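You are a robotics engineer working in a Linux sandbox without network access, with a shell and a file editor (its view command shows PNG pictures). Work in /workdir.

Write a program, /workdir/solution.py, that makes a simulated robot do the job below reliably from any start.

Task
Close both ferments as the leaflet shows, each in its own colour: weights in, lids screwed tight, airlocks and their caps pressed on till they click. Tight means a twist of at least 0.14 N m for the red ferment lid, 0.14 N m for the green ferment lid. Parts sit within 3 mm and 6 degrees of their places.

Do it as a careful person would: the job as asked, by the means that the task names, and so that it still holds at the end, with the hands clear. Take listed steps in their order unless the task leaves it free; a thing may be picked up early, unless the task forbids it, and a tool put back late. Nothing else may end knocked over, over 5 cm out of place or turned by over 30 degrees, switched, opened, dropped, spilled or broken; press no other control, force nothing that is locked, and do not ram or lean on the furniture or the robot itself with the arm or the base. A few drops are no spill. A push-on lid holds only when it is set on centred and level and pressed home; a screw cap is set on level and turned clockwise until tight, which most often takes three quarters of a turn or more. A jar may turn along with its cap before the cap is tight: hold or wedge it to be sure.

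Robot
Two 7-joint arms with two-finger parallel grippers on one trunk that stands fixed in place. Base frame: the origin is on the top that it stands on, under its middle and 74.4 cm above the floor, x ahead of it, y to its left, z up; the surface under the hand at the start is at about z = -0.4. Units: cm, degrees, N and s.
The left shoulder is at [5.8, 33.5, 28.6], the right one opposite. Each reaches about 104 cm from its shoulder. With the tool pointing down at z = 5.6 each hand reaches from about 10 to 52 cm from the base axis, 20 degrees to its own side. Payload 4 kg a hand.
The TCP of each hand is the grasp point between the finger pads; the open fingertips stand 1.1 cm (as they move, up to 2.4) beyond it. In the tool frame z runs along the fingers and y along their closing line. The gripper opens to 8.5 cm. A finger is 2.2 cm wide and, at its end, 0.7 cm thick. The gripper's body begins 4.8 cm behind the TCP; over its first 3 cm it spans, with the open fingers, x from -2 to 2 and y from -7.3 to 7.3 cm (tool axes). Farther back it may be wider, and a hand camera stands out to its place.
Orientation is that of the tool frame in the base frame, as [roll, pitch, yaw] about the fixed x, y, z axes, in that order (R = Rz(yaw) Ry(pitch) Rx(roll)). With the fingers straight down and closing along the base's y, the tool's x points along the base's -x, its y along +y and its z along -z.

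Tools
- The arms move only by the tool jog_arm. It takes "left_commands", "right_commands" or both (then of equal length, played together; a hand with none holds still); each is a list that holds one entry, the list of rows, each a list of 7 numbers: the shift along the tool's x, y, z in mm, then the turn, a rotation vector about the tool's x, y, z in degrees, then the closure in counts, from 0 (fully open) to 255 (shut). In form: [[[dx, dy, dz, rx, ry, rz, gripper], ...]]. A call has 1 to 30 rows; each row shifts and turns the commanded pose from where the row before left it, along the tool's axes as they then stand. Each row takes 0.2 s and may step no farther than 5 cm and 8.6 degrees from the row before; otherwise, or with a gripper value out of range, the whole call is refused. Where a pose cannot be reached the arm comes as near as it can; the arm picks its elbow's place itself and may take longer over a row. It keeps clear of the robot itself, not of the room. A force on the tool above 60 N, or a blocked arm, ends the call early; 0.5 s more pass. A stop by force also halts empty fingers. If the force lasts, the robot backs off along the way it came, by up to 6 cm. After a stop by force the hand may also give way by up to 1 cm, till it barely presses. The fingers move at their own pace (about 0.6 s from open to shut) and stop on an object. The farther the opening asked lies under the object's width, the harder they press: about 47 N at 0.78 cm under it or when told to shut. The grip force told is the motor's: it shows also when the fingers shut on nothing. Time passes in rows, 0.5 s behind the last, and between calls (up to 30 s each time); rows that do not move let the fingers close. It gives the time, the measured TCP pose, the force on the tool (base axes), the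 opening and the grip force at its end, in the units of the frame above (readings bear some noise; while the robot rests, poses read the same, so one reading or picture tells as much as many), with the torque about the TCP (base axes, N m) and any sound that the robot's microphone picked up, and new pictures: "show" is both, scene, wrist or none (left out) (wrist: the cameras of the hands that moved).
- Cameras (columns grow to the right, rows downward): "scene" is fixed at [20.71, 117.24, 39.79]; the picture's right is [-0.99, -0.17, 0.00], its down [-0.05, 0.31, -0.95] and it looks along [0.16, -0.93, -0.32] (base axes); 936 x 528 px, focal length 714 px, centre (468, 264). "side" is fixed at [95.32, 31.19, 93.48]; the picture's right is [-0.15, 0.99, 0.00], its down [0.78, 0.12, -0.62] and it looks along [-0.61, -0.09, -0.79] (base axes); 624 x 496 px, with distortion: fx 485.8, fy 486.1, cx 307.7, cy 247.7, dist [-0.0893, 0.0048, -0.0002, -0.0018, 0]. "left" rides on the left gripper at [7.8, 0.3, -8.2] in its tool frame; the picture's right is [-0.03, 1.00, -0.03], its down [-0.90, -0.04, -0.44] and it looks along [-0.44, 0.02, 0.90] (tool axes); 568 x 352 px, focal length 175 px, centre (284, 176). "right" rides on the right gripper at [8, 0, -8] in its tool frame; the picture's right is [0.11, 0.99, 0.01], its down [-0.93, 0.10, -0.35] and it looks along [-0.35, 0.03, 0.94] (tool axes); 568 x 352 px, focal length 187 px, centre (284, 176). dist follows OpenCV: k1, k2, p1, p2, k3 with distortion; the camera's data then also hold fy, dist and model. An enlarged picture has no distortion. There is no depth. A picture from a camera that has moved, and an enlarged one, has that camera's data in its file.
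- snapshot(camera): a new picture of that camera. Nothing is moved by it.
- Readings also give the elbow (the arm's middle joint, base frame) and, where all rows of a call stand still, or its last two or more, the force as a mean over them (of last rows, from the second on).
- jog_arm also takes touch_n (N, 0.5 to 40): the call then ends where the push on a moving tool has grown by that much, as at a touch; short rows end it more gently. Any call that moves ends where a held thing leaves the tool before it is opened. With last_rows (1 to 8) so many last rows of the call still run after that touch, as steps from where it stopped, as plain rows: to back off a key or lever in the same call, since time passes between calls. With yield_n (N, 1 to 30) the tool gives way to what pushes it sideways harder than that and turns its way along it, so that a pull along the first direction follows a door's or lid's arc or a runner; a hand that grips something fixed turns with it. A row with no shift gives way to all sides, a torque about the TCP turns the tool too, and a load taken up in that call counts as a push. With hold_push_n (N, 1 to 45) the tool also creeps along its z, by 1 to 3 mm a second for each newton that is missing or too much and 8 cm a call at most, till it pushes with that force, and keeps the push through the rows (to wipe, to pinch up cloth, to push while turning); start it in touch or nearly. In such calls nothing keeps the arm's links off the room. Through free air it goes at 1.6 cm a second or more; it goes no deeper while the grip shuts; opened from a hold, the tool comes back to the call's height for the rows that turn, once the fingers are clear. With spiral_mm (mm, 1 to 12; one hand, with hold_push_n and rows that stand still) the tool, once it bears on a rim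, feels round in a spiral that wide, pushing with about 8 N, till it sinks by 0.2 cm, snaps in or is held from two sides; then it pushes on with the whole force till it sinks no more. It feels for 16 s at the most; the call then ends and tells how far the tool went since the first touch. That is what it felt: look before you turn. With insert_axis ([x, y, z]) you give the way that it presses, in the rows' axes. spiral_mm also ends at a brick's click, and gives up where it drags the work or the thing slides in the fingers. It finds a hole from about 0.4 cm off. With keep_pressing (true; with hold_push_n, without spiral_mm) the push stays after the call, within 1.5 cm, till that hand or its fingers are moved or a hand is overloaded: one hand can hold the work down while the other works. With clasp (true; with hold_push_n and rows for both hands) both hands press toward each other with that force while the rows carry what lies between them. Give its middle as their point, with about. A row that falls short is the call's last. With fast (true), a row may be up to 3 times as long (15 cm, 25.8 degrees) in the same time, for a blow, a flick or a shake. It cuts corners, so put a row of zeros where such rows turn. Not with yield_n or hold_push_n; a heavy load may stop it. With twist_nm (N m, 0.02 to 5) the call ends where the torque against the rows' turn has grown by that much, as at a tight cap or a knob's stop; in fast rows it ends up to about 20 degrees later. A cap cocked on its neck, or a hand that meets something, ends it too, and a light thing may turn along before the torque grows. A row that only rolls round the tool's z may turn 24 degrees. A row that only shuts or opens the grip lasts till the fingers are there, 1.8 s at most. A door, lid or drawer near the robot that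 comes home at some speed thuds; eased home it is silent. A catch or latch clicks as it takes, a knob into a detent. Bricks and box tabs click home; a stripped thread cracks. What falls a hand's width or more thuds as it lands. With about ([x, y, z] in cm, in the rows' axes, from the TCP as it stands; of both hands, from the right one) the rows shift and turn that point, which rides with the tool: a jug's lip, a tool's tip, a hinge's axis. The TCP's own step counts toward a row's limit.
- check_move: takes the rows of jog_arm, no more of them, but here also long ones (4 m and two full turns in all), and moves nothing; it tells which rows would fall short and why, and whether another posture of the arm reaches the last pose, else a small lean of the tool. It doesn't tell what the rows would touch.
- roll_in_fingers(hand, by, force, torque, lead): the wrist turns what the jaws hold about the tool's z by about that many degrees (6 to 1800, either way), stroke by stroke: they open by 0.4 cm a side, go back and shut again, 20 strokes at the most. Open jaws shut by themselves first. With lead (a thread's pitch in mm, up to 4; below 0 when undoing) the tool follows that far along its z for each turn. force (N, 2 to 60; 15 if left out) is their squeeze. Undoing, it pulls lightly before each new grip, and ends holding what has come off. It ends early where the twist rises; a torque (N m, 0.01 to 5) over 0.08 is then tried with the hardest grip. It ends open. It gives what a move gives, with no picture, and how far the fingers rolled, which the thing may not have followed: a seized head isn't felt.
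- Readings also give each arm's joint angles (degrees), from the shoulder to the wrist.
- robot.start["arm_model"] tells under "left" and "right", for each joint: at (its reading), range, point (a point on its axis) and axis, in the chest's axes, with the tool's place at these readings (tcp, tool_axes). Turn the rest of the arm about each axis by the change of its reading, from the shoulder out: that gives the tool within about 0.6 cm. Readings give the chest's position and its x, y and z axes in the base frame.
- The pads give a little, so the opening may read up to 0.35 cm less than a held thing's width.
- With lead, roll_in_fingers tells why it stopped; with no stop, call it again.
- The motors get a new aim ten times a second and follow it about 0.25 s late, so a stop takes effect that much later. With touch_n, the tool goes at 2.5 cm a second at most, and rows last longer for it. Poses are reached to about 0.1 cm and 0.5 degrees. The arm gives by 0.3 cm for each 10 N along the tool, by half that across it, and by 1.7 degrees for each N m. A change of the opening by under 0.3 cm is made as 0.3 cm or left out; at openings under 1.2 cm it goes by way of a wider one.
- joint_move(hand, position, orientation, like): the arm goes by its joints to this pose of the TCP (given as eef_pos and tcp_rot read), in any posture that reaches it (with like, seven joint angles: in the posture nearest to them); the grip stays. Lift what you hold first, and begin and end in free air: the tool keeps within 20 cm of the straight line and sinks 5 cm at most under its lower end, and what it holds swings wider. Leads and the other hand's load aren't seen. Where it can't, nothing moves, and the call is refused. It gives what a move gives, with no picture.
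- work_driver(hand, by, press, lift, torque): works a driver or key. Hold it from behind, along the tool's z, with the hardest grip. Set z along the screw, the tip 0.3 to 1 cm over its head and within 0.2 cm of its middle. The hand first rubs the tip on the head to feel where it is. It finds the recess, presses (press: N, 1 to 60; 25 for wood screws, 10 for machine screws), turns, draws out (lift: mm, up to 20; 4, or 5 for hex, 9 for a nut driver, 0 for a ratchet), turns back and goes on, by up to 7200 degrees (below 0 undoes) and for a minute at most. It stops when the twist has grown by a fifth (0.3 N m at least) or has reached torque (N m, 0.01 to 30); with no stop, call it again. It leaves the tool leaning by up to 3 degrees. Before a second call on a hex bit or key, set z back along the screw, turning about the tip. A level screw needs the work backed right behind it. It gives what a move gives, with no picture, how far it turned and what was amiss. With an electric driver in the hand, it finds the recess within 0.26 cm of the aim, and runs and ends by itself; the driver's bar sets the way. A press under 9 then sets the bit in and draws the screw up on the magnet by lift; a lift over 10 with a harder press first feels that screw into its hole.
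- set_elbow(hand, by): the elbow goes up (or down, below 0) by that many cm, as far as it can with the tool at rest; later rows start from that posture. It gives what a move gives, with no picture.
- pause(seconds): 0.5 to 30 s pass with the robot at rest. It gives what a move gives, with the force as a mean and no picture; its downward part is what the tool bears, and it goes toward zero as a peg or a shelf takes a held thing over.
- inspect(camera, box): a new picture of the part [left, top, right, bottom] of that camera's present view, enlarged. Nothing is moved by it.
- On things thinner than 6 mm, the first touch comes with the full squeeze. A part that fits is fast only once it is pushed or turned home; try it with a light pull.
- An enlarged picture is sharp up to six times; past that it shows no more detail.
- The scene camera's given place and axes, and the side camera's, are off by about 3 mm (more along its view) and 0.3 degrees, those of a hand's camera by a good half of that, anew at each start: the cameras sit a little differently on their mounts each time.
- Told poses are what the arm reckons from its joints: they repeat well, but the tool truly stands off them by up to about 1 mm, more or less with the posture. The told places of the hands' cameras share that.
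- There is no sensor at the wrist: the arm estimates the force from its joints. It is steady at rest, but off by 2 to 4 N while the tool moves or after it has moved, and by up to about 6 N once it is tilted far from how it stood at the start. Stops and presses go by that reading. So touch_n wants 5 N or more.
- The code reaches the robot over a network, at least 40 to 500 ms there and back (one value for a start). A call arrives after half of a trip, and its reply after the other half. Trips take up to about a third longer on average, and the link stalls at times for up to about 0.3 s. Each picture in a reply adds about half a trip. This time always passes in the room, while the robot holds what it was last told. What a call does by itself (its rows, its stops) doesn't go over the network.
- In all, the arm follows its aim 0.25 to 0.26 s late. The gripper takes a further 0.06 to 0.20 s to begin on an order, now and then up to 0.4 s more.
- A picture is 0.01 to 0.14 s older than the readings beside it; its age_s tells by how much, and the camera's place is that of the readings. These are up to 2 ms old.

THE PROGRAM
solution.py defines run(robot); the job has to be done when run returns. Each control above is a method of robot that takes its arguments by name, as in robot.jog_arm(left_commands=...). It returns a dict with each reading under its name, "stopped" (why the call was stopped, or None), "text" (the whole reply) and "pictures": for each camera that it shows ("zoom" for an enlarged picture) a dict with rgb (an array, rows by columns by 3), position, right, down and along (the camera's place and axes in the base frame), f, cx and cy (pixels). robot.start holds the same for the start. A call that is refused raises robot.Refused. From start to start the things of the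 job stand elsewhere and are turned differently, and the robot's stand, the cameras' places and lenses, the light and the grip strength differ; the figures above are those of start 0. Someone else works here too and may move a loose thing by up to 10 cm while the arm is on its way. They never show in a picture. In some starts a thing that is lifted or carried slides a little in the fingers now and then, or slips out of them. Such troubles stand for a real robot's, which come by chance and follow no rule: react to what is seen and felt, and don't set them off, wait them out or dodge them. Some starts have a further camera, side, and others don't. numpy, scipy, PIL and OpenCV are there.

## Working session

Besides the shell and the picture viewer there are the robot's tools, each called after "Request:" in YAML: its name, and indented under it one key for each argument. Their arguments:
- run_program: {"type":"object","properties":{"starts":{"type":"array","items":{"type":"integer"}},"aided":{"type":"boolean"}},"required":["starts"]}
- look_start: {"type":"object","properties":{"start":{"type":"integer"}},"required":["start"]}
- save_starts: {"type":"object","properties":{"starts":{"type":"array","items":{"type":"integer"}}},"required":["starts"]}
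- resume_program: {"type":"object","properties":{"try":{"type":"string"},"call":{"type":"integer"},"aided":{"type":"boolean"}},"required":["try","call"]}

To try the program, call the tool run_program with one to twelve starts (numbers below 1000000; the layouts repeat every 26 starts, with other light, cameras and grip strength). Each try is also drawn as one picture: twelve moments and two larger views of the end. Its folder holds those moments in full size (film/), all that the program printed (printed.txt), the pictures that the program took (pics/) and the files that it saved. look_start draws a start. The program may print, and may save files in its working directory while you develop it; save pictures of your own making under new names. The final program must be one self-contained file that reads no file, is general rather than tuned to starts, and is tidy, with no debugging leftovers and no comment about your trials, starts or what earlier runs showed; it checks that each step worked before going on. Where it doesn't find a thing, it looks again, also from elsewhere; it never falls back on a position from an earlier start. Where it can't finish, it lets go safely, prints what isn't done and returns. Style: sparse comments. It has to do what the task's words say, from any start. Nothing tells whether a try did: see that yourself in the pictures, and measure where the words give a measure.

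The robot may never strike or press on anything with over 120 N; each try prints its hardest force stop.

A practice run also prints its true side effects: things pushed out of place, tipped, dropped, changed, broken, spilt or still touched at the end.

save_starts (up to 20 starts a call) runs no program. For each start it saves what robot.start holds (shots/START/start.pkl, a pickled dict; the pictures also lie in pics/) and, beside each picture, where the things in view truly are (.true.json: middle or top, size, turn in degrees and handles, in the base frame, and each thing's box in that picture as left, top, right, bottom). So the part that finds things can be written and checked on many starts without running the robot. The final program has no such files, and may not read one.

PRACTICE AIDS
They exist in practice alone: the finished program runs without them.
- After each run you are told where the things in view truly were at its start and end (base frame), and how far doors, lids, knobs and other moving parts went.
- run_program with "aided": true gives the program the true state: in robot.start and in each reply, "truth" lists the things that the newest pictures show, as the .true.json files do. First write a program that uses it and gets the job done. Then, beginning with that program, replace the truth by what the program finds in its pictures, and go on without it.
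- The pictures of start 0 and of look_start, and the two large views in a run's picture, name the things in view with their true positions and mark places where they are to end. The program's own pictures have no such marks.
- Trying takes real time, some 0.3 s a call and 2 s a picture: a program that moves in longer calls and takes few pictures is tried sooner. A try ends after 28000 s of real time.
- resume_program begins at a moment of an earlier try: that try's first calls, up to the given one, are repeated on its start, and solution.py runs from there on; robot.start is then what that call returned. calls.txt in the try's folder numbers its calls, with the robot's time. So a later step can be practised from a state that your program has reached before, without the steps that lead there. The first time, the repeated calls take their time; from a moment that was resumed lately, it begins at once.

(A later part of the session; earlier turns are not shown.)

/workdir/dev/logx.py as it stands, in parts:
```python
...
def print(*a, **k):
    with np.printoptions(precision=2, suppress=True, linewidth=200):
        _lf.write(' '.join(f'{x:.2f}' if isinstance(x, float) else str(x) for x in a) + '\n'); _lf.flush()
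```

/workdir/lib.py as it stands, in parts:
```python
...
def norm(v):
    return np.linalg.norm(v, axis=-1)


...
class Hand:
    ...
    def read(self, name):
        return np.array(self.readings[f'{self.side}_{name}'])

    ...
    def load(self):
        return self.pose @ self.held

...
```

Request:
run_program:
  starts: [100,101,102,103,104,105,106,107]

```text
start 100: the program ran to its end; ended at 1215 s after 661 calls; force stops 0; side effects: none; picture: runs/032_start100/film.png
truly, at the start (base frame, cm): ferment stand middle [17.8, -11.1, 1.0], turned -107.0 degrees; chilli jar middle [35.7, 15.5, 6.3], turned 52.0 degrees; pickle weight middle [23.9, 19.0, 1.9], turned -173.0 degrees; airlock bell middle [33.9, 40.2, 2.4], turned 155.0 degrees; gherkin jar middle [24.5, -50.7, 6.3], turned -111.0 degrees; pickle weight middle [15.6, -48.6, 1.9], turned -105.0 degrees; airlock bell middle [28.9, -31.2, 2.4], turned 74.0 degrees; red ferment lid middle [31.3, 30.2, 1.5], turned -34.0 degrees; red airlock middle [41.5, 32.3, 2.1], turned -82.0 degrees; red airlock cap middle [30.0, 37.5, 1.2], turned -103.0 degrees; green ferment lid middle [17.9, -39.9, 1.5], turned -105.0 degrees; green airlock middle [26.8, -42.4, 4.8], turned -105.0 degrees; green airlock cap middle [20.1, -31.7, 1.2], turned -91.0 degrees; ferment leaflet middle [60.1, 21.1, 12.6], turned -97.0 degrees; chilli board middle [31.8, 29.2, 0.5], turned -104.0 degrees; butter muslin middle [56.2, -12.7, 2.5], its own corners [[43.2, -10.3, 3.2], [52.2, -20.3, -0.3], [57.2, -24.2, 1.3], [56.1, -12.1, 5.9]], 28% lying open
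truly, at the end (base frame, cm): ferment stand middle [17.8, -11.1, 1.0], turned -107.0 degrees; chilli jar middle [19.9, -5.8, 6.6], turned 78.0 degrees; pickle weight middle [19.7, -5.7, 10.0], turned 180.0 degrees; airlock bell middle [19.9, -5.7, 16.9], turned 76.0 degrees; gherkin jar middle [16.7, -16.5, 6.6], turned -121.0 degrees; pickle weight middle [16.5, -16.4, 10.0], turned -11.0 degrees; airlock bell middle [16.6, -16.4, 16.9], turned 86.0 degrees; red ferment lid middle [19.9, -5.8, 12.0], turned 143.0 degrees; red airlock middle [19.9, -5.8, 16.1], turned 28.0 degrees; red airlock cap middle [19.9, -5.8, 20.1], turned -137.0 degrees; green ferment lid middle [16.7, -16.5, 12.0], turned 3.0 degrees; green airlock middle [16.7, -16.5, 16.1], turned -61.0 degrees; green airlock cap middle [16.7, -16.5, 20.1], turned -32.0 degrees; address label middle [8.4, -92.3, 6.8], turned -99.0 degrees; label feeder middle [11.0, -92.7, 3.1], turned -99.0 degrees
Both ferments are closed.

start 101: the program ran to its end; ended at 1131 s after 618 calls; force stops 0; side effects: none; picture: runs/032_start101/film.png
truly, at the start (base frame, cm): ferment stand middle [18.6, 17.7, 0.8], turned -71.0 degrees; chilli jar middle [19.8, 52.1, 6.1], turned 6.0 degrees; pickle weight middle [8.4, 52.6, 1.8], turned -167.0 degrees; airlock bell middle [12.5, 58.6, 2.3], turned 33.0 degrees; gherkin jar middle [37.4, -14.5, 6.1], turned -83.0 degrees; pickle weight middle [28.5, -16.9, 1.8], turned -77.0 degrees; airlock bell middle [40.8, -4.6, 1.1], turned 128.0 degrees; red ferment lid middle [10.4, 65.9, 1.4], turned 170.0 degrees; red airlock middle [20.1, 65.9, 2.0], turned -17.0 degrees; red airlock cap middle [15.9, 74.7, 1.0], turned -21.0 degrees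; green ferment lid middle [26.4, -8.2, 1.4], turned -77.0 degrees; green airlock middle [35.4, -6.1, 4.6], turned -77.0 degrees; green airlock cap middle [23.3, 0.3, 1.0], turned 62.0 degrees; chilli board middle [13.2, 62.0, 0.4], turned -74.0 degrees; gherkin board middle [30.9, -7.6, 0.4], turned -77.0 degrees; blue t-shirt middle [60.2, 3.4, 2.5], its own corners (two of the hem, then the upper outer ends) [[54.9, -1.8, -0.7], [57.1, 5.6, 0.6], [67.8, 5.4, -0.7], [52.0, 4.5, -0.7]], the middle of its top edge [64.2, 12.4, -0.6], 20% lying open
truly, at the end (base frame, cm): ferment stand middle [18.7, 17.8, 0.8], turned -71.0 degrees; chilli jar middle [17.0, 23.2, 6.4], turned -108.0 degrees; pickle weight middle [17.2, 23.3, 9.9], turned 97.0 degrees; airlock bell middle [17.0, 23.3, 16.8], turned -20.0 degrees; gherkin jar middle [20.6, 12.7, 6.4], turned -86.0 degrees; pickle weight middle [20.6, 12.6, 9.9], turned -109.0 degrees; airlock bell middle [20.5, 12.7, 16.8], turned 111.0 degrees; red ferment lid middle [17.0, 23.2, 11.9], turned -147.0 degrees; red airlock middle [17.0, 23.2, 15.9], turned 4.0 degrees; red airlock cap middle [17.0, 23.2, 20.0], turned 177.0 degrees; green ferment lid middle [20.6, 12.7, 11.9], turned 161.0 degrees; green airlock middle [20.6, 12.7, 15.9], turned -89.0 degrees; green airlock cap middle [20.6, 12.7, 20.0], turned 51.0 degrees; little honey jar middle [18.0, -70.3, 2.6], turned -69.0 degrees; mint tea caddy middle [28.1, -67.4, 2.7], turned -87.0 degrees; ferment leaflet middle [39.6, 70.5, 12.4], turned -77.0 degrees
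Both ferments are closed.

start 102: the program ran to its end; ended at 1339 s after 643 calls; force stops 0; side effects: none; picture: runs/032_start102/film.png
truly, at the start (base frame, cm): ferment stand middle [22.3, -6.8, 1.2], turned -88.0 degrees; chilli jar middle [33.2, 13.8, 2.5], turned -171.0 degrees; pickle weight middle [20.8, 23.2, 2.2], turned 55.0 degrees; airlock bell middle [33.0, 34.9, 0.6], turned -76.0 degrees; gherkin jar middle [37.5, -43.5, 6.5], turned -89.0 degrees; pickle weight middle [28.4, -44.9, 2.2], turned -83.0 degrees; airlock bell middle [42.6, -27.9, 0.6], turned -86.0 degrees; red ferment lid middle [27.2, 43.6, 1.8], turned -147.0 degrees; red airlock middle [12.8, 21.9, 1.3], turned 118.0 degrees; red airlock cap middle [16.4, 44.3, 1.4], turned 53.0 degrees; green ferment lid middle [27.2, -36.0, 1.8], turned -83.0 degrees; green airlock middle [36.3, -34.8, 5.0], turned -83.0 degrees; green airlock cap middle [27.0, -26.7, 1.4], turned -20.0 degrees; ferment leaflet middle [54.3, 41.0, 12.8], turned -81.0 degrees; butter muslin middle [55.5, 4.3, 2.8], its own corners [[42.2, 2.9, 3.5], [53.6, -4.2, 0.0], [59.5, -6.4, 1.7], [55.1, 4.9, 6.1]], 28% lying open; chilli board middle [22.0, 33.1, 0.8], turned -79.0 degrees
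truly, at the end (base frame, cm): ferment stand middle [22.5, -6.8, 1.2], turned -89.0 degrees; chilli jar middle [22.7, -1.0, 6.8], turned 40.0 degrees; pickle weight middle [22.8, -1.1, 10.3], turned 62.0 degrees; airlock bell middle [22.8, -1.2, 17.2], turned 44.0 degrees; gherkin jar middle [22.8, -12.3, 6.8], turned -36.0 degrees; pickle weight middle [22.8, -12.3, 10.3], turned -45.0 degrees; airlock bell middle [22.9, -12.2, 17.2], turned -1.0 degrees; red ferment lid middle [22.7, -1.0, 12.3], turned 40.0 degrees; red airlock middle [22.7, -1.0, 16.4], turned 78.0 degrees; red airlock cap middle [22.7, -1.0, 20.4], turned -6.0 degrees; green ferment lid middle [22.8, -12.3, 12.3], turned -89.0 degrees; green airlock middle [22.8, -12.3, 16.4], turned -34.0 degrees; green airlock cap middle [22.8, -12.3, 20.4], turned -33.0 degrees; little jam jar middle [11.5, -85.9, 3.0], turned -75.0 degrees; address label middle [34.9, -87.9, 7.1], turned -83.0 degrees; fruit leather box middle [20.9, -87.5, 1.8], turned -35.0 degrees
Both ferments are closed.

start 103: the program ran to its end; ended at 1060 s after 655 calls; force stops 0; side effects: none; picture: runs/032_start103/film.png
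truly, at the start (base frame, cm): ferment stand middle [22.1, -4.3, 1.2], turned -71.0 degrees; chilli jar middle [29.5, 17.8, 6.5], turned 34.0 degrees; pickle weight middle [19.5, 19.8, 2.1], turned 93.0 degrees; airlock bell middle [26.6, 41.2, 2.6], turned 142.0 degrees; gherkin jar middle [29.0, -49.6, 6.5], turned -94.0 degrees; pickle weight middle [19.8, -50.2, 2.1], turned -88.0 degrees; airlock bell middle [28.9, -31.8, 2.6], turned -124.0 degrees; red ferment lid middle [32.3, 27.0, 1.7], turned -88.0 degrees; red airlock middle [31.1, 35.9, 2.3], turned -58.0 degrees; red airlock cap middle [24.7, 38.3, 1.4], turned 33.0 degrees; green ferment lid middle [19.5, -41.2, 1.7], turned -88.0 degrees; green airlock middle [28.7, -40.9, 5.0], turned -88.0 degrees; green airlock cap middle [21.4, -29.7, 1.4], turned 129.0 degrees; butter muslin middle [53.6, -5.8, 2.7], its own corners [[42.8, 2.0, 3.4], [46.6, -10.9, -0.1], [49.5, -16.5, 1.5], [53.7, -5.1, 6.1]], 28% lying open; ferment leaflet middle [51.9, 34.1, 12.8], turned -91.0 degrees; enamel tray middle [50.4, -7.9, 0.8], turned -115.0 degrees
truly, at the end (base frame, cm): ferment stand middle [22.1, -4.3, 1.2], turned -71.0 degrees; chilli jar middle [20.7, 1.2, 6.8], turned 49.0 degrees; pickle weight middle [20.8, 1.3, 10.2], turned 93.0 degrees; airlock bell middle [20.7, 1.2, 17.1], turned 84.0 degrees; gherkin jar middle [24.3, -9.4, 6.8], turned -36.0 degrees; pickle weight middle [24.4, -9.3, 10.2], turned -76.0 degrees; airlock bell middle [24.2, -9.3, 17.1], turned -83.0 degrees; red ferment lid middle [20.7, 1.2, 12.2], turned 150.0 degrees; red airlock middle [20.7, 1.2, 16.3], turned 56.0 degrees; red airlock cap middle [20.7, 1.2, 20.3], turned -84.0 degrees; green ferment lid middle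 [24.3, -9.4, 12.2], turned -179.0 degrees; green airlock middle [24.3, -9.4, 16.3], turned -52.0 degrees; green airlock cap middle [24.3, -9.4, 20.3], turned 103.0 degrees; address label middle [20.0, -91.7, 7.0], turned -90.0 degrees; label feeder middle [22.6, -91.7, 3.3], turned -90.0 degrees; fruit leather box middle [7.5, -85.7, 1.3], turned -86.0 degrees
Both ferments are closed.

start 104: the program ran to its end; ended at 1052 s after 675 calls; force stops 0; side effects: none; picture: runs/032_start104/film.png
truly, at the start (base frame, cm): ferment stand middle [23.6, 6.3, 1.3], turned -124.0 degrees; chilli jar middle [38.1, 38.5, 6.6], turned -90.0 degrees; pickle weight middle [24.2, 36.6, 2.2], turned 21.0 degrees; airlock bell middle [38.5, 56.6, 2.7], turned 11.0 degrees; gherkin jar middle [27.5, -31.2, 6.6], turned -105.0 degrees; pickle weight middle [18.3, -30.1, 2.2], turned -99.0 degrees; airlock bell middle [31.2, -11.5, 2.7], turned 69.0 degrees; red ferment lid middle [24.5, 46.0, 1.6], turned -45.0 degrees; red airlock middle [39.4, 47.1, 5.1], turned -99.0 degrees; red airlock cap middle [30.6, 61.4, 1.1], turned 35.0 degrees; green ferment lid middle [19.7, -21.2, 1.8], turned -99.0 degrees; green airlock middle [44.6, -19.3, 1.2], turned -6.0 degrees; green airlock cap middle [16.4, -9.7, 1.1], turned -6.0 degrees; ferment leaflet middle [65.9, 44.7, 12.9], turned -104.0 degrees; enamel tray middle [57.1, 8.9, 0.9], turned -96.0 degrees; butter muslin middle [59.4, 12.0, 2.8], its own corners [[46.6, 15.9, 3.5], [54.4, 4.8, 0.1], [59.1, 0.4, 1.7], [59.3, 12.6, 6.2]], 28% lying open
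truly, at the end (base frame, cm): ferment stand middle [23.7, 6.2, 1.3], turned -124.0 degrees; chilli jar middle [27.2, 10.8, 6.9], turned -178.0 degrees; pickle weight middle [27.2, 10.8, 10.3], turned -40.0 degrees; airlock bell middle [27.2, 10.9, 17.3], turned -76.0 degrees; gherkin jar middle [20.9, 1.5, 6.9], turned -113.0 degrees; pickle weight middle [20.8, 1.6, 10.3], turned -160.0 degrees; airlock bell middle [20.9, 1.5, 17.3], turned 64.0 degrees; red ferment lid middle [27.2, 10.8, 12.4], turned 151.0 degrees; red airlock middle [27.2, 10.8, 16.4], turned -163.0 degrees; red airlock cap middle [27.2, 10.8, 20.4], turned -98.0 degrees; green ferment lid middle [20.9, 1.5, 12.4], turned 113.0 degrees; green airlock middle [20.9, 1.5, 16.4], turned 53.0 degrees; green airlock cap middle [20.9, 1.5, 20.4], turned 5.0 degrees; address label middle [12.8, -73.2, 7.1], turned -99.0 degrees; label feeder middle [15.3, -73.6, 3.4], turned -99.0 degrees; mint tea caddy middle [-0.9, -76.7, 3.1], turned -109.0 degrees
Setback: the green ferment's weight has moved.
Setback: the green ferment's airlock slipped out.
Both ferments are closed.

start 105: the program ran to its end; ended at 914 s after 592 calls; force stops 0; side effects: none; picture: runs/032_start105/film.png
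truly, at the start (base frame, cm): ferment stand middle [23.5, -12.5, 0.9], turned -52.0 degrees; chilli jar middle [22.1, 26.4, 6.2], turned -110.0 degrees; pickle weight middle [18.3, 15.3, 1.5], turned -21.0 degrees; airlock bell middle [21.1, 41.5, 2.4], turned 153.0 degrees; gherkin jar middle [38.2, -52.2, 6.2], turned -91.0 degrees; pickle weight middle [29.1, -53.3, 1.9], turned -85.0 degrees; airlock bell middle [38.3, -33.2, 2.4], turned 21.0 degrees; red ferment lid middle [12.8, 24.1, 1.2], turned -98.0 degrees; red airlock middle [33.2, 31.5, 0.9], turned -2.0 degrees; red airlock cap middle [17.4, 42.0, 0.9], turned 32.0 degrees; green ferment lid middle [28.3, -44.3, 1.5], turned -85.0 degrees; green airlock middle [41.1, -42.0, 2.1], turned -33.0 degrees; green airlock cap middle [31.5, -33.7, 1.1], turned -122.0 degrees; ferment leaflet middle [47.4, 37.1, 12.5], turned -83.0 degrees; butter muslin middle [57.3, 1.3, 2.5], its own corners [[44.8, 5.8, 3.2], [52.0, -5.5, -0.3], [56.4, -10.2, 1.3], [57.4, 1.9, 6.0]], 28% lying open; enamel tray middle [54.9, -1.6, 0.5], turned -99.0 degrees
truly, at the end (base frame, cm): ferment stand middle [23.6, -12.5, 0.9], turned -53.0 degrees; chilli jar middle [20.6, -7.8, 6.5], turned -114.0 degrees; pickle weight middle [20.7, -7.6, 10.0], turned -45.0 degrees; airlock bell middle [20.6, -7.8, 16.9], turned 113.0 degrees; gherkin jar middle [27.1, -16.7, 6.5], turned -11.0 degrees; pickle weight middle [27.0, -16.7, 10.0], turned -35.0 degrees; airlock bell middle [27.2, -16.8, 16.9], turned 62.0 degrees; red ferment lid middle [20.6, -7.8, 12.0], turned 92.0 degrees; red airlock middle [20.6, -7.8, 16.0], turned 2.0 degrees; red airlock cap middle [20.6, -7.8, 20.1], turned -139.0 degrees; green ferment lid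 middle [27.1, -16.7, 12.0], turned -159.0 degrees; green airlock middle [27.1, -16.7, 16.0], turned -14.0 degrees; green airlock cap middle [27.1, -16.7, 20.1], turned -114.0 degrees; little jam jar middle [12.7, -90.7, 2.7], turned -74.0 degrees; address label middle [36.2, -92.3, 6.8], turned -82.0 degrees; fruit leather box middle [25.2, -90.9, 1.0], turned -61.0 degrees
Both ferments are closed.

start 106: the program ran to its end; ended at 1159 s after 686 calls; force stops 0; side effects: none; picture: runs/032_start106/film.png
truly, at the start (base frame, cm): ferment stand middle [25.5, -14.4, 1.6], turned -66.0 degrees; chilli jar middle [37.8, 20.2, 6.9], turned 7.0 degrees; pickle weight middle [22.1, 18.3, 2.6], turned -180.0 degrees; airlock bell middle [39.4, 33.5, 3.1], turned -89.0 degrees; gherkin jar middle [30.4, -53.2, 6.9], turned -100.0 degrees; pickle weight middle [21.2, -52.9, 2.6], turned -94.0 degrees; airlock bell middle [29.8, -35.0, 3.1], turned 131.0 degrees; red ferment lid middle [26.5, 28.2, 2.2], turned 0.0 degrees; red airlock middle [37.4, 28.5, 2.8], turned -50.0 degrees; red airlock cap middle [28.1, 38.1, 1.8], turned -37.0 degrees; green ferment lid middle [21.8, -43.9, 2.2], turned -94.0 degrees; green airlock middle [37.5, -45.7, 1.7], turned -82.0 degrees; green airlock cap middle [24.1, -36.3, 1.8], turned 42.0 degrees; ferment leaflet middle [58.5, 24.8, 13.2], turned -86.0 degrees; butter muslin middle [59.8, -9.1, 3.2], its own corners [[46.8, -6.5, 3.9], [55.5, -16.6, 0.4], [60.5, -20.5, 2.0], [59.6, -8.4, 6.5]], 28% lying open; enamel tray middle [57.8, -12.3, 1.2], turned -91.0 degrees
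truly, at the end (base frame, cm): ferment stand middle [25.5, -14.4, 1.6], turned -66.0 degrees; chilli jar middle [23.4, -9.2, 7.2], turned -51.0 degrees; pickle weight middle [23.4, -9.0, 10.7], turned 118.0 degrees; airlock bell middle [23.5, -9.1, 17.6], turned -151.0 degrees; gherkin jar middle [28.0, -19.2, 7.2], turned -43.0 degrees; pickle weight middle [28.1, -19.3, 10.7], turned -51.0 degrees; airlock bell middle [28.0, -19.2, 17.6], turned 138.0 degrees; red ferment lid middle [23.4, -9.2, 12.7], turned -88.0 degrees; red airlock middle [23.4, -9.2, 16.7], turned 42.0 degrees; red airlock cap middle [23.4, -9.2, 20.8], turned -119.0 degrees; green ferment lid middle [28.0, -19.2, 12.7], turned -170.0 degrees; green airlock middle [28.0, -19.2, 16.7], turned 87.0 degrees; green airlock cap middle [28.0, -19.2, 20.8], turned 86.0 degrees; address label middle [19.5, -96.4, 7.5], turned -94.0 degrees; label feeder middle [22.1, -96.5, 3.7], turned -94.0 degrees
Setback: the red ferment's weight has moved.
Both ferments are closed.

start 107: the program ran to its end; ended at 1126 s after 632 calls; force stops 0; side effects: none; picture: runs/032_start107/film.png
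truly, at the start (base frame, cm): ferment stand middle [21.4, -13.2, 0.9], turned -130.0 degrees; chilli jar middle [46.2, 16.7, 4.8], turned -104.0 degrees; pickle weight middle [21.2, 20.7, 1.5], turned 63.0 degrees; airlock bell middle [29.1, 20.0, 2.4], turned -171.0 degrees; gherkin jar middle [26.2, -51.0, 6.2], turned -104.0 degrees; pickle weight middle [17.1, -50.0, 1.9], turned -98.0 degrees; airlock bell middle [31.1, -43.5, 2.4], turned 105.0 degrees; red ferment lid middle [41.9, 35.3, 1.5], turned 6.0 degrees; red airlock middle [33.9, 34.9, 2.1], turned -26.0 degrees; red airlock cap middle [24.3, 29.2, 1.1], turned 45.0 degrees; green ferment lid middle [18.3, -41.1, 1.5], turned -98.0 degrees; green airlock middle [37.1, -32.5, 0.9], turned -133.0 degrees; green airlock cap middle [18.2, -33.2, 1.1], turned -144.0 degrees; blue t-shirt middle [48.8, -42.6, 1.7], its own corners (two of the hem, then the upper outer ends) [[54.3, -33.8, -0.6], [50.8, -37.6, 1.0], [46.2, -30.1, 1.0], [56.3, -51.2, -0.6]], the middle of its top edge [43.9, -35.0, -0.6], 23% lying open; butter muslin middle [52.8, -15.0, 2.4], its own corners [[40.2, -10.8, 3.2], [47.7, -22.0, -0.3], [52.2, -26.5, 1.2], [52.7, -14.4, 5.8]], 28% lying open; enamel tray middle [50.4, -18.0, 0.5], turned -98.0 degrees
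truly, at the end (base frame, cm): ferment stand middle [21.4, -13.3, 0.9], turned -130.0 degrees; chilli jar middle [25.4, -9.2, 6.5], turned 120.0 degrees; pickle weight middle [25.3, -9.3, 10.0], turned 28.0 degrees; airlock bell middle [25.3, -9.1, 16.9], turned 178.0 degrees; gherkin jar middle [18.2, -17.8, 6.5], turned -85.0 degrees; pickle weight middle [18.2, -17.6, 10.0], turned -17.0 degrees; airlock bell middle [18.1, -17.7, 16.9], turned 123.0 degrees; red ferment lid middle [25.4, -9.2, 12.0], turned 169.0 degrees; red airlock middle [25.4, -9.2, 16.0], turned 22.0 degrees; red airlock cap middle [25.4, -9.2, 20.1], turned 81.0 degrees; green ferment lid middle [18.2, -17.8, 12.0], turned -138.0 degrees; green airlock middle [18.2, -17.8, 16.0], turned 164.0 degrees; green airlock cap middle [18.2, -17.8, 20.1], turned -52.0 degrees; address label middle [12.0, -93.1, 6.8], turned -98.0 degrees; label feeder middle [14.6, -93.4, 3.0], turned -98.0 degrees; fruit leather box middle [2.4, -87.2, 1.0], turned -110.0 degrees
Both ferments are closed.
```

```bash
cd /workdir; ls runs | tr '\n' ' '; cat > tmp/t.py <<'EOF'
import glob,re,pickle,numpy as np
np.set_printoptions(precision=2,suppress=True)
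num=lambda s:np.array([float(x) for x in s.split()])
rows=[]
for d in sorted(glob.glob('runs/0[23]*')):
    try: L=open(d+'/log.txt').read().split('\n')
    except: continue
    cur=None
    for l in L:
        if 'r ==' in l: cur=l.split('== ')[1]
        if cur and 'weight' in cur:
            if ' pick ' in l: side=l.split('] ')[1][0]
            if 'seated' in l: m=num(l.split('[')[-1].strip('] '))
            if 'carrier [' in l and 'err' in l: ce=num(l.split('err [')[1].split(']')[0])
            if 'load [' in l and 'err' in l: le=num(l.split('err [')[1].split(']')[0]); mv=num(l.split('moved [')[1].split(']')[0])
            if 'DONE' in l: t=num(l.split('carrier [')[1].split(']')[0]); rows.append((d[5:],cur[:3],side,t[:2],m[:2],ce[:2],le[:2],mv))
T,M,C,E,V=(np.array([r[i] for r in rows]) for i in (3,4,5,6,7)); S=np.array([r[2] for r in rows])
print(len(T),'true rms',np.sqrt((T**2).sum(1).mean()),'meas-true rms',np.sqrt(((T-M)**2).sum(1).mean()),'meas rms',np.sqrt((M**2).sum(1).mean()),'pred resid',np.sqrt(((T-C+E)**2).sum(1).mean()))
for s in 'lr': print(s,(S==s).sum(),'T',T[S==s].mean(0),T[S==s].std(0),'M',M[S==s].mean(0),M[S==s].std(0),'C',C[S==s].mean(0),C[S==s].std(0),'E',E[S==s].mean(0),E[S==s].std(0),'V',V[S==s].mean(0),V[S==s].std(0))
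print(np.sort(np.linalg.norm(T,axis=1))[-12:], np.sort(np.linalg.norm(M,axis=1))[-12:])
EOF
python3 tmp/t.py
```

```text
002_start0 004_start7 005_start16 005_start17 005_start6 005_start9 006_start16 007_start16 008_start1 008_start3 008_start8 009_start0 009_start11 009_start12 009_start13 009_start17 009_start19 009_start2 009_start4 009_start5 009_start6 009_start7 009_start9 010_start10 010_start14 010_start15 010_start18 010_start33 010_start37 011_start0 011_start10 012_start10 013_start10 013_start13 014_start10 015_start10 016_start10 017_start0 017_start16 017_start17 018_start1 018_start16 018_start17 019_start19 019_start3 019_start8 020_start2 020_start4 020_start5 020_start7 020_start8 020_start9 021_start8 022_start11 022_start12 022_start13 022_start14 022_start15 022_start6 022_start9 023_start0 023_start10 023_start11 023_start18 023_start19 023_start3 023_start53 023_start60 024_start3 025_start20 025_start21 025_start22 025_start23 025_start24 025_start25 026_start22 026_start23 026_start24 027_start22 028_start22 029_start23 030_start22 030_start23 030_start24 030_start48 030_start49 030_start50 031_start50 032_start100 032_start101 032_start102 032_start103 032_start104 032_start105 032_start106 032_start107 57 true rms 0.10513149660756937 meas-true rms 0.10506472524700224 meas rms 0.12587936302304567 pred resid 0.11695703214608796
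l 24 T [-0.    0.03] [0.09 0.07] M [-0.03  0.01] [0.12 0.08] C [ 0.05 -0.05] [0.05 0.07] E [ 0.04 -0.05] [0.04 0.05] V [-0.01 -0.    0.09] [0.04 0.01 0.15]
r 33 T [ 0.01 -0.02] [0.07 0.05] M [-0.    0.02] [0.07 0.08] C [0.04 0.05] [0.06 0.06] E [0.06 0.07] [0.05 0.06] V [-0.04  0.    0.04] [0.03 0.01 0.08]
[0.14 0.14 0.14 0.14 0.14 0.14 0.14 0.14 0.14 0.14 0.2  0.22] [0.14 0.14 0.15 0.16 0.19 0.19 0.2  0.21 0.21 0.25 0.3  0.31]
```

```bash
cd /workdir; cat > tmp/t.py <<'EOF'
import glob,re,pickle,numpy as np
np.set_printoptions(precision=2,suppress=True)
out={}
for d in sorted(glob.glob('runs/02[0-6]*')+glob.glob('runs/030*')):
    try: f=open(d+'/rec.pkl','rb'); L=open(d+'/log.txt').read().split('\n')
    except: continue
    marks=[(int(l[1:].split()[0]),l.split('== ')[1]) for l in L if 'r ==' in l]
    if len(marks)<12: continue
    i=-1; S=[]
    while True:
        try: n,k,r=pickle.load(f); i+=1
        except Exception: break
        if r.get('truth') and r['pictures']: S.append((i,[m for a,m in marks if a<i][-1:],{(t['name'],j):(t['centre'],t.get('yaw')) for j,t in enumerate(r['truth'])}))
    out[d]=S
pickle.dump(out,open('tmp/truths.pkl','wb'))
EOF
python3 tmp/t.py; cat > tmp/t2.py <<'EOF'
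import pickle,numpy as np,sys
np.set_printoptions(precision=2,suppress=True,linewidth=200)
out=pickle.load(open('tmp/truths.pkl','rb')); A=[]
for d,S in out.items():
  for jar,c in (('chilli jar','red'),('gherkin jar','green')):
    ph={}
    for i,m,T in S:
        J=[v for k,v in T.items() if k[0]==jar]
        if not J or not m: continue
        for k,v in T.items():
            o=np.subtract(v[0],J[0][0])
            if k[0]=='pickle weight' and np.hypot(*o[:2])<1 and o[2]<3.6 and m[0].startswith(c): ph.setdefault(m[0].split()[-1],[]).append((*o[:2],J[0][1],v[1]))
    if all(k in ph for k in('weight','airlock','cap')):
        a,b,e=np.array(ph['weight'][-1]),np.array(ph['airlock'][0]),np.array(ph['cap'][-1]); A.append([np.hypot(*x[:2]) for x in(a,b,e)])
        w=lambda x:int((x+180)%360-180)
        if A[-1][2]>.15: print(d[5:],c,a[:2],b[:2],e[:2],'jar turned',w(b[2]-a[2]),'weight',w(b[3]-a[3]))
A=np.array(A); print(len(A),np.sqrt((A**2).mean(0)))
EOF
python3 tmp/t2.py
```

```text
020_start2 red [-0.1  0. ] [-0.2  0. ] [-0.2 -0.1] jar turned -30 weight -31
022_start13 red [0.1 0.1] [0.  0.2] [0.  0.2] jar turned -24 weight -24
022_start13 green [-0.1 -0.1] [-0.2  0. ] [-0.2  0. ] jar turned -42 weight -42
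022_start14 red [0.  0.1] [0.  0.2] [0.1 0.3] jar turned -24 weight -25
022_start15 green [-0.1  0. ] [-0.2 -0.1] [-0.2 -0.1] jar turned -28 weight -28
023_start3 red [0.  0.2] [0.1 0.2] [0.1 0.2] jar turned -40 weight -41
026_start22 green [-0.1  0.1] [-0.1  0.1] [-0.2  0.1] jar turned 44 weight 44
030_start23 red [ 0.  -0.1] [-0.1 -0.2] [-0.1 -0.2] jar turned -31 weight -31
030_start48 red [-0.1  0. ] [-0.1  0.1] [-0.1  0.2] jar turned -33 weight -34
54 [0.1  0.13 0.14]
```

```bash
cd /workdir; cat > tmp/t2.py <<'EOF'
import pickle,numpy as np,sys
np.set_printoptions(precision=3,suppress=True,linewidth=200)
out=pickle.load(open('tmp/truths.pkl','rb')); A=[]
for d,S in out.items():
  for jar,c in (('chilli jar','red'),('gherkin jar','green')):
    ph={}
    for i,m,T in S:
        G=lambda n:[v for k,v in T.items() if k[0]==n]
        J=G(jar)
        if not J or not m: continue
        on=lambda n,h:[v for v in G(n) if np.hypot(*np.subtract(v[0],J[0][0])[:2])<1 and v[0][2]-J[0][0][2]<h]
        W=on('pickle weight',3.6)
        if W:
            st=3 if on(c+' airlock cap',13.7) else 2 if on(c+' airlock',9.7) else 1 if on(c+' ferment lid',5.6) else 0
            if ph and st<max(ph): continue
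            o=np.subtract(W[0][0],J[0][0]); z=complex(*o[:2]); l=on(c+' ferment lid',5.6)
            ph.setdefault(st,[]).append((z,z*np.exp(-1j*np.radians(J[0][1])),complex(*np.subtract(l[0][0],J[0][0])[:2]) if l else 0,complex(*J[0][0][:2])))
    if len(ph)==4: A.append([np.array(ph[k])[[0,-1]] for k in range(4)])
A=np.array(A); rms=lambda x:np.sqrt((abs(x)**2).mean(0))
print(A.shape); print('rms by stage (first,last)\n',rms(A[...,0])); print('mean world',A[...,1,0].mean(0),'mean jar',A[...,1,1].mean(0)); print('lid',rms(A[...,2]))
F=A.reshape(len(A),8,4); D=np.diff(F[...,1],axis=1); print('steps',rms(D))
dj=F[:,2,3]-F[:,1,3]; dw=F[:,2,0]-F[:,1,0]; print('jar moved',rms(dj),'corr',(dw*dj.conj()).mean()/(abs(dj)**2).mean())
EOF
python3 tmp/t2.py
```

```text
(54, 4, 2, 4)
rms by stage (first,last)
 [[0.105 0.115]
 [0.131 0.131]
 [0.137 0.138]
 [0.132 0.132]]
mean world [ 0.006-0.002j -0.026+0.024j -0.02 +0.022j -0.02 +0.02j ] mean jar [-0.007+0.005j -0.014-0.011j  0.007-0.013j -0.005-0.023j]
lid [[0.    0.   ]
 [0.014 0.   ]
 [0.    0.   ]
 [0.    0.   ]]
steps [0.056 0.105 0.047 0.074 0.033 0.068 0.   ]
jar moved 0.1995364999563106 corr (-0.06976744186046438+0.1813953488372115j)
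```

```bash
cd /workdir; cat > tmp/t2.py <<'EOF'
import pickle,numpy as np,sys
np.set_printoptions(precision=2,suppress=True,linewidth=200)
out=pickle.load(open('tmp/truths.pkl','rb')); A=[]
for d,S in out.items():
  if d<'runs/023': continue
  L=open(d+'/log.txt').read().split('\n')
  for c in ('red','green'):
    ph=[]; M=[]; cur=''
    for l in L:
        if 'r ==' in l: cur=l
        if c+" ferment's bell" in cur and 'seated' in l: M.append(complex(*[float(x) for x in l.split('[')[-1].strip('] ').split()][:2]))
    for i,m,T in S:
        G=lambda n:[v for k,v in T.items() if k[0]==n]
        J=G(c+' airlock')
        if not J or not m: continue
        for v in G('airlock bell'):
            o=np.subtract(v[0],J[0][0])
            if np.hypot(*o[:2])<1 and o[2]<1: ph.append((m[0],complex(*o[:2])))
    a=[z for m,z in ph if m==c+" ferment's bell"]
    if a and M: A.append((M[-1],a[-1],ph[-1][1],len(M),M[0]))
A=np.array(A); rms=lambda x:np.sqrt((abs(x)**2).mean(0)); print(len(A),rms(A),rms(A[:,0]-A[:,1]),rms(A[:,2]-A[:,1])); print(abs(A[np.argsort(-abs(A[:,2]))]).T)
EOF
python3 tmp/t2.py
```

```text
32 [0.11 0.11 0.12 1.37 0.14] 0.05258920991990674 0.07071067811865483
[[0.15 0.14 0.16 0.11 0.14 0.16 0.14 0.07 0.15 0.1  0.03 0.1  0.09 0.1  0.04 0.13 0.03 0.04 0.12 0.04 0.09 0.13 0.12 0.11 0.11 0.09 0.04 0.14 0.05 0.04 0.08 0.09]
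 [0.1  0.2  0.2  0.1  0.2  0.1  0.14 0.1  0.1  0.14 0.   0.1  0.1  0.1  0.   0.1  0.   0.1  0.1  0.1  0.1  0.1  0.14 0.1  0.1  0.   0.   0.14 0.   0.1  0.   0.1 ]
 [0.22 0.2  0.2  0.2  0.2  0.2  0.14 0.14 0.14 0.14 0.1  0.1  0.1  0.1  0.1  0.1  0.1  0.1  0.1  0.1  0.1  0.1  0.1  0.1  0.1  0.   0.   0.   0.   0.   0.   0.  ]
 [1.   1.   1.   3.   1.   1.   2.   1.   1.   1.   2.   1.   1.   1.   1.   1.   1.   1.   1.   1.   1.   1.   1.   1.   1.   1.   2.   3.   2.   1.   1.   1.  ]
 [0.15 0.14 0.16 0.18 0.14 0.16 0.2  0.07 0.15 0.1  0.27 0.1  0.09 0.1  0.04 0.13 0.03 0.04 0.12 0.04 0.09 0.13 0.12 0.11 0.11 0.09 0.24 0.26 0.23 0.04 0.08 0.09]]
```

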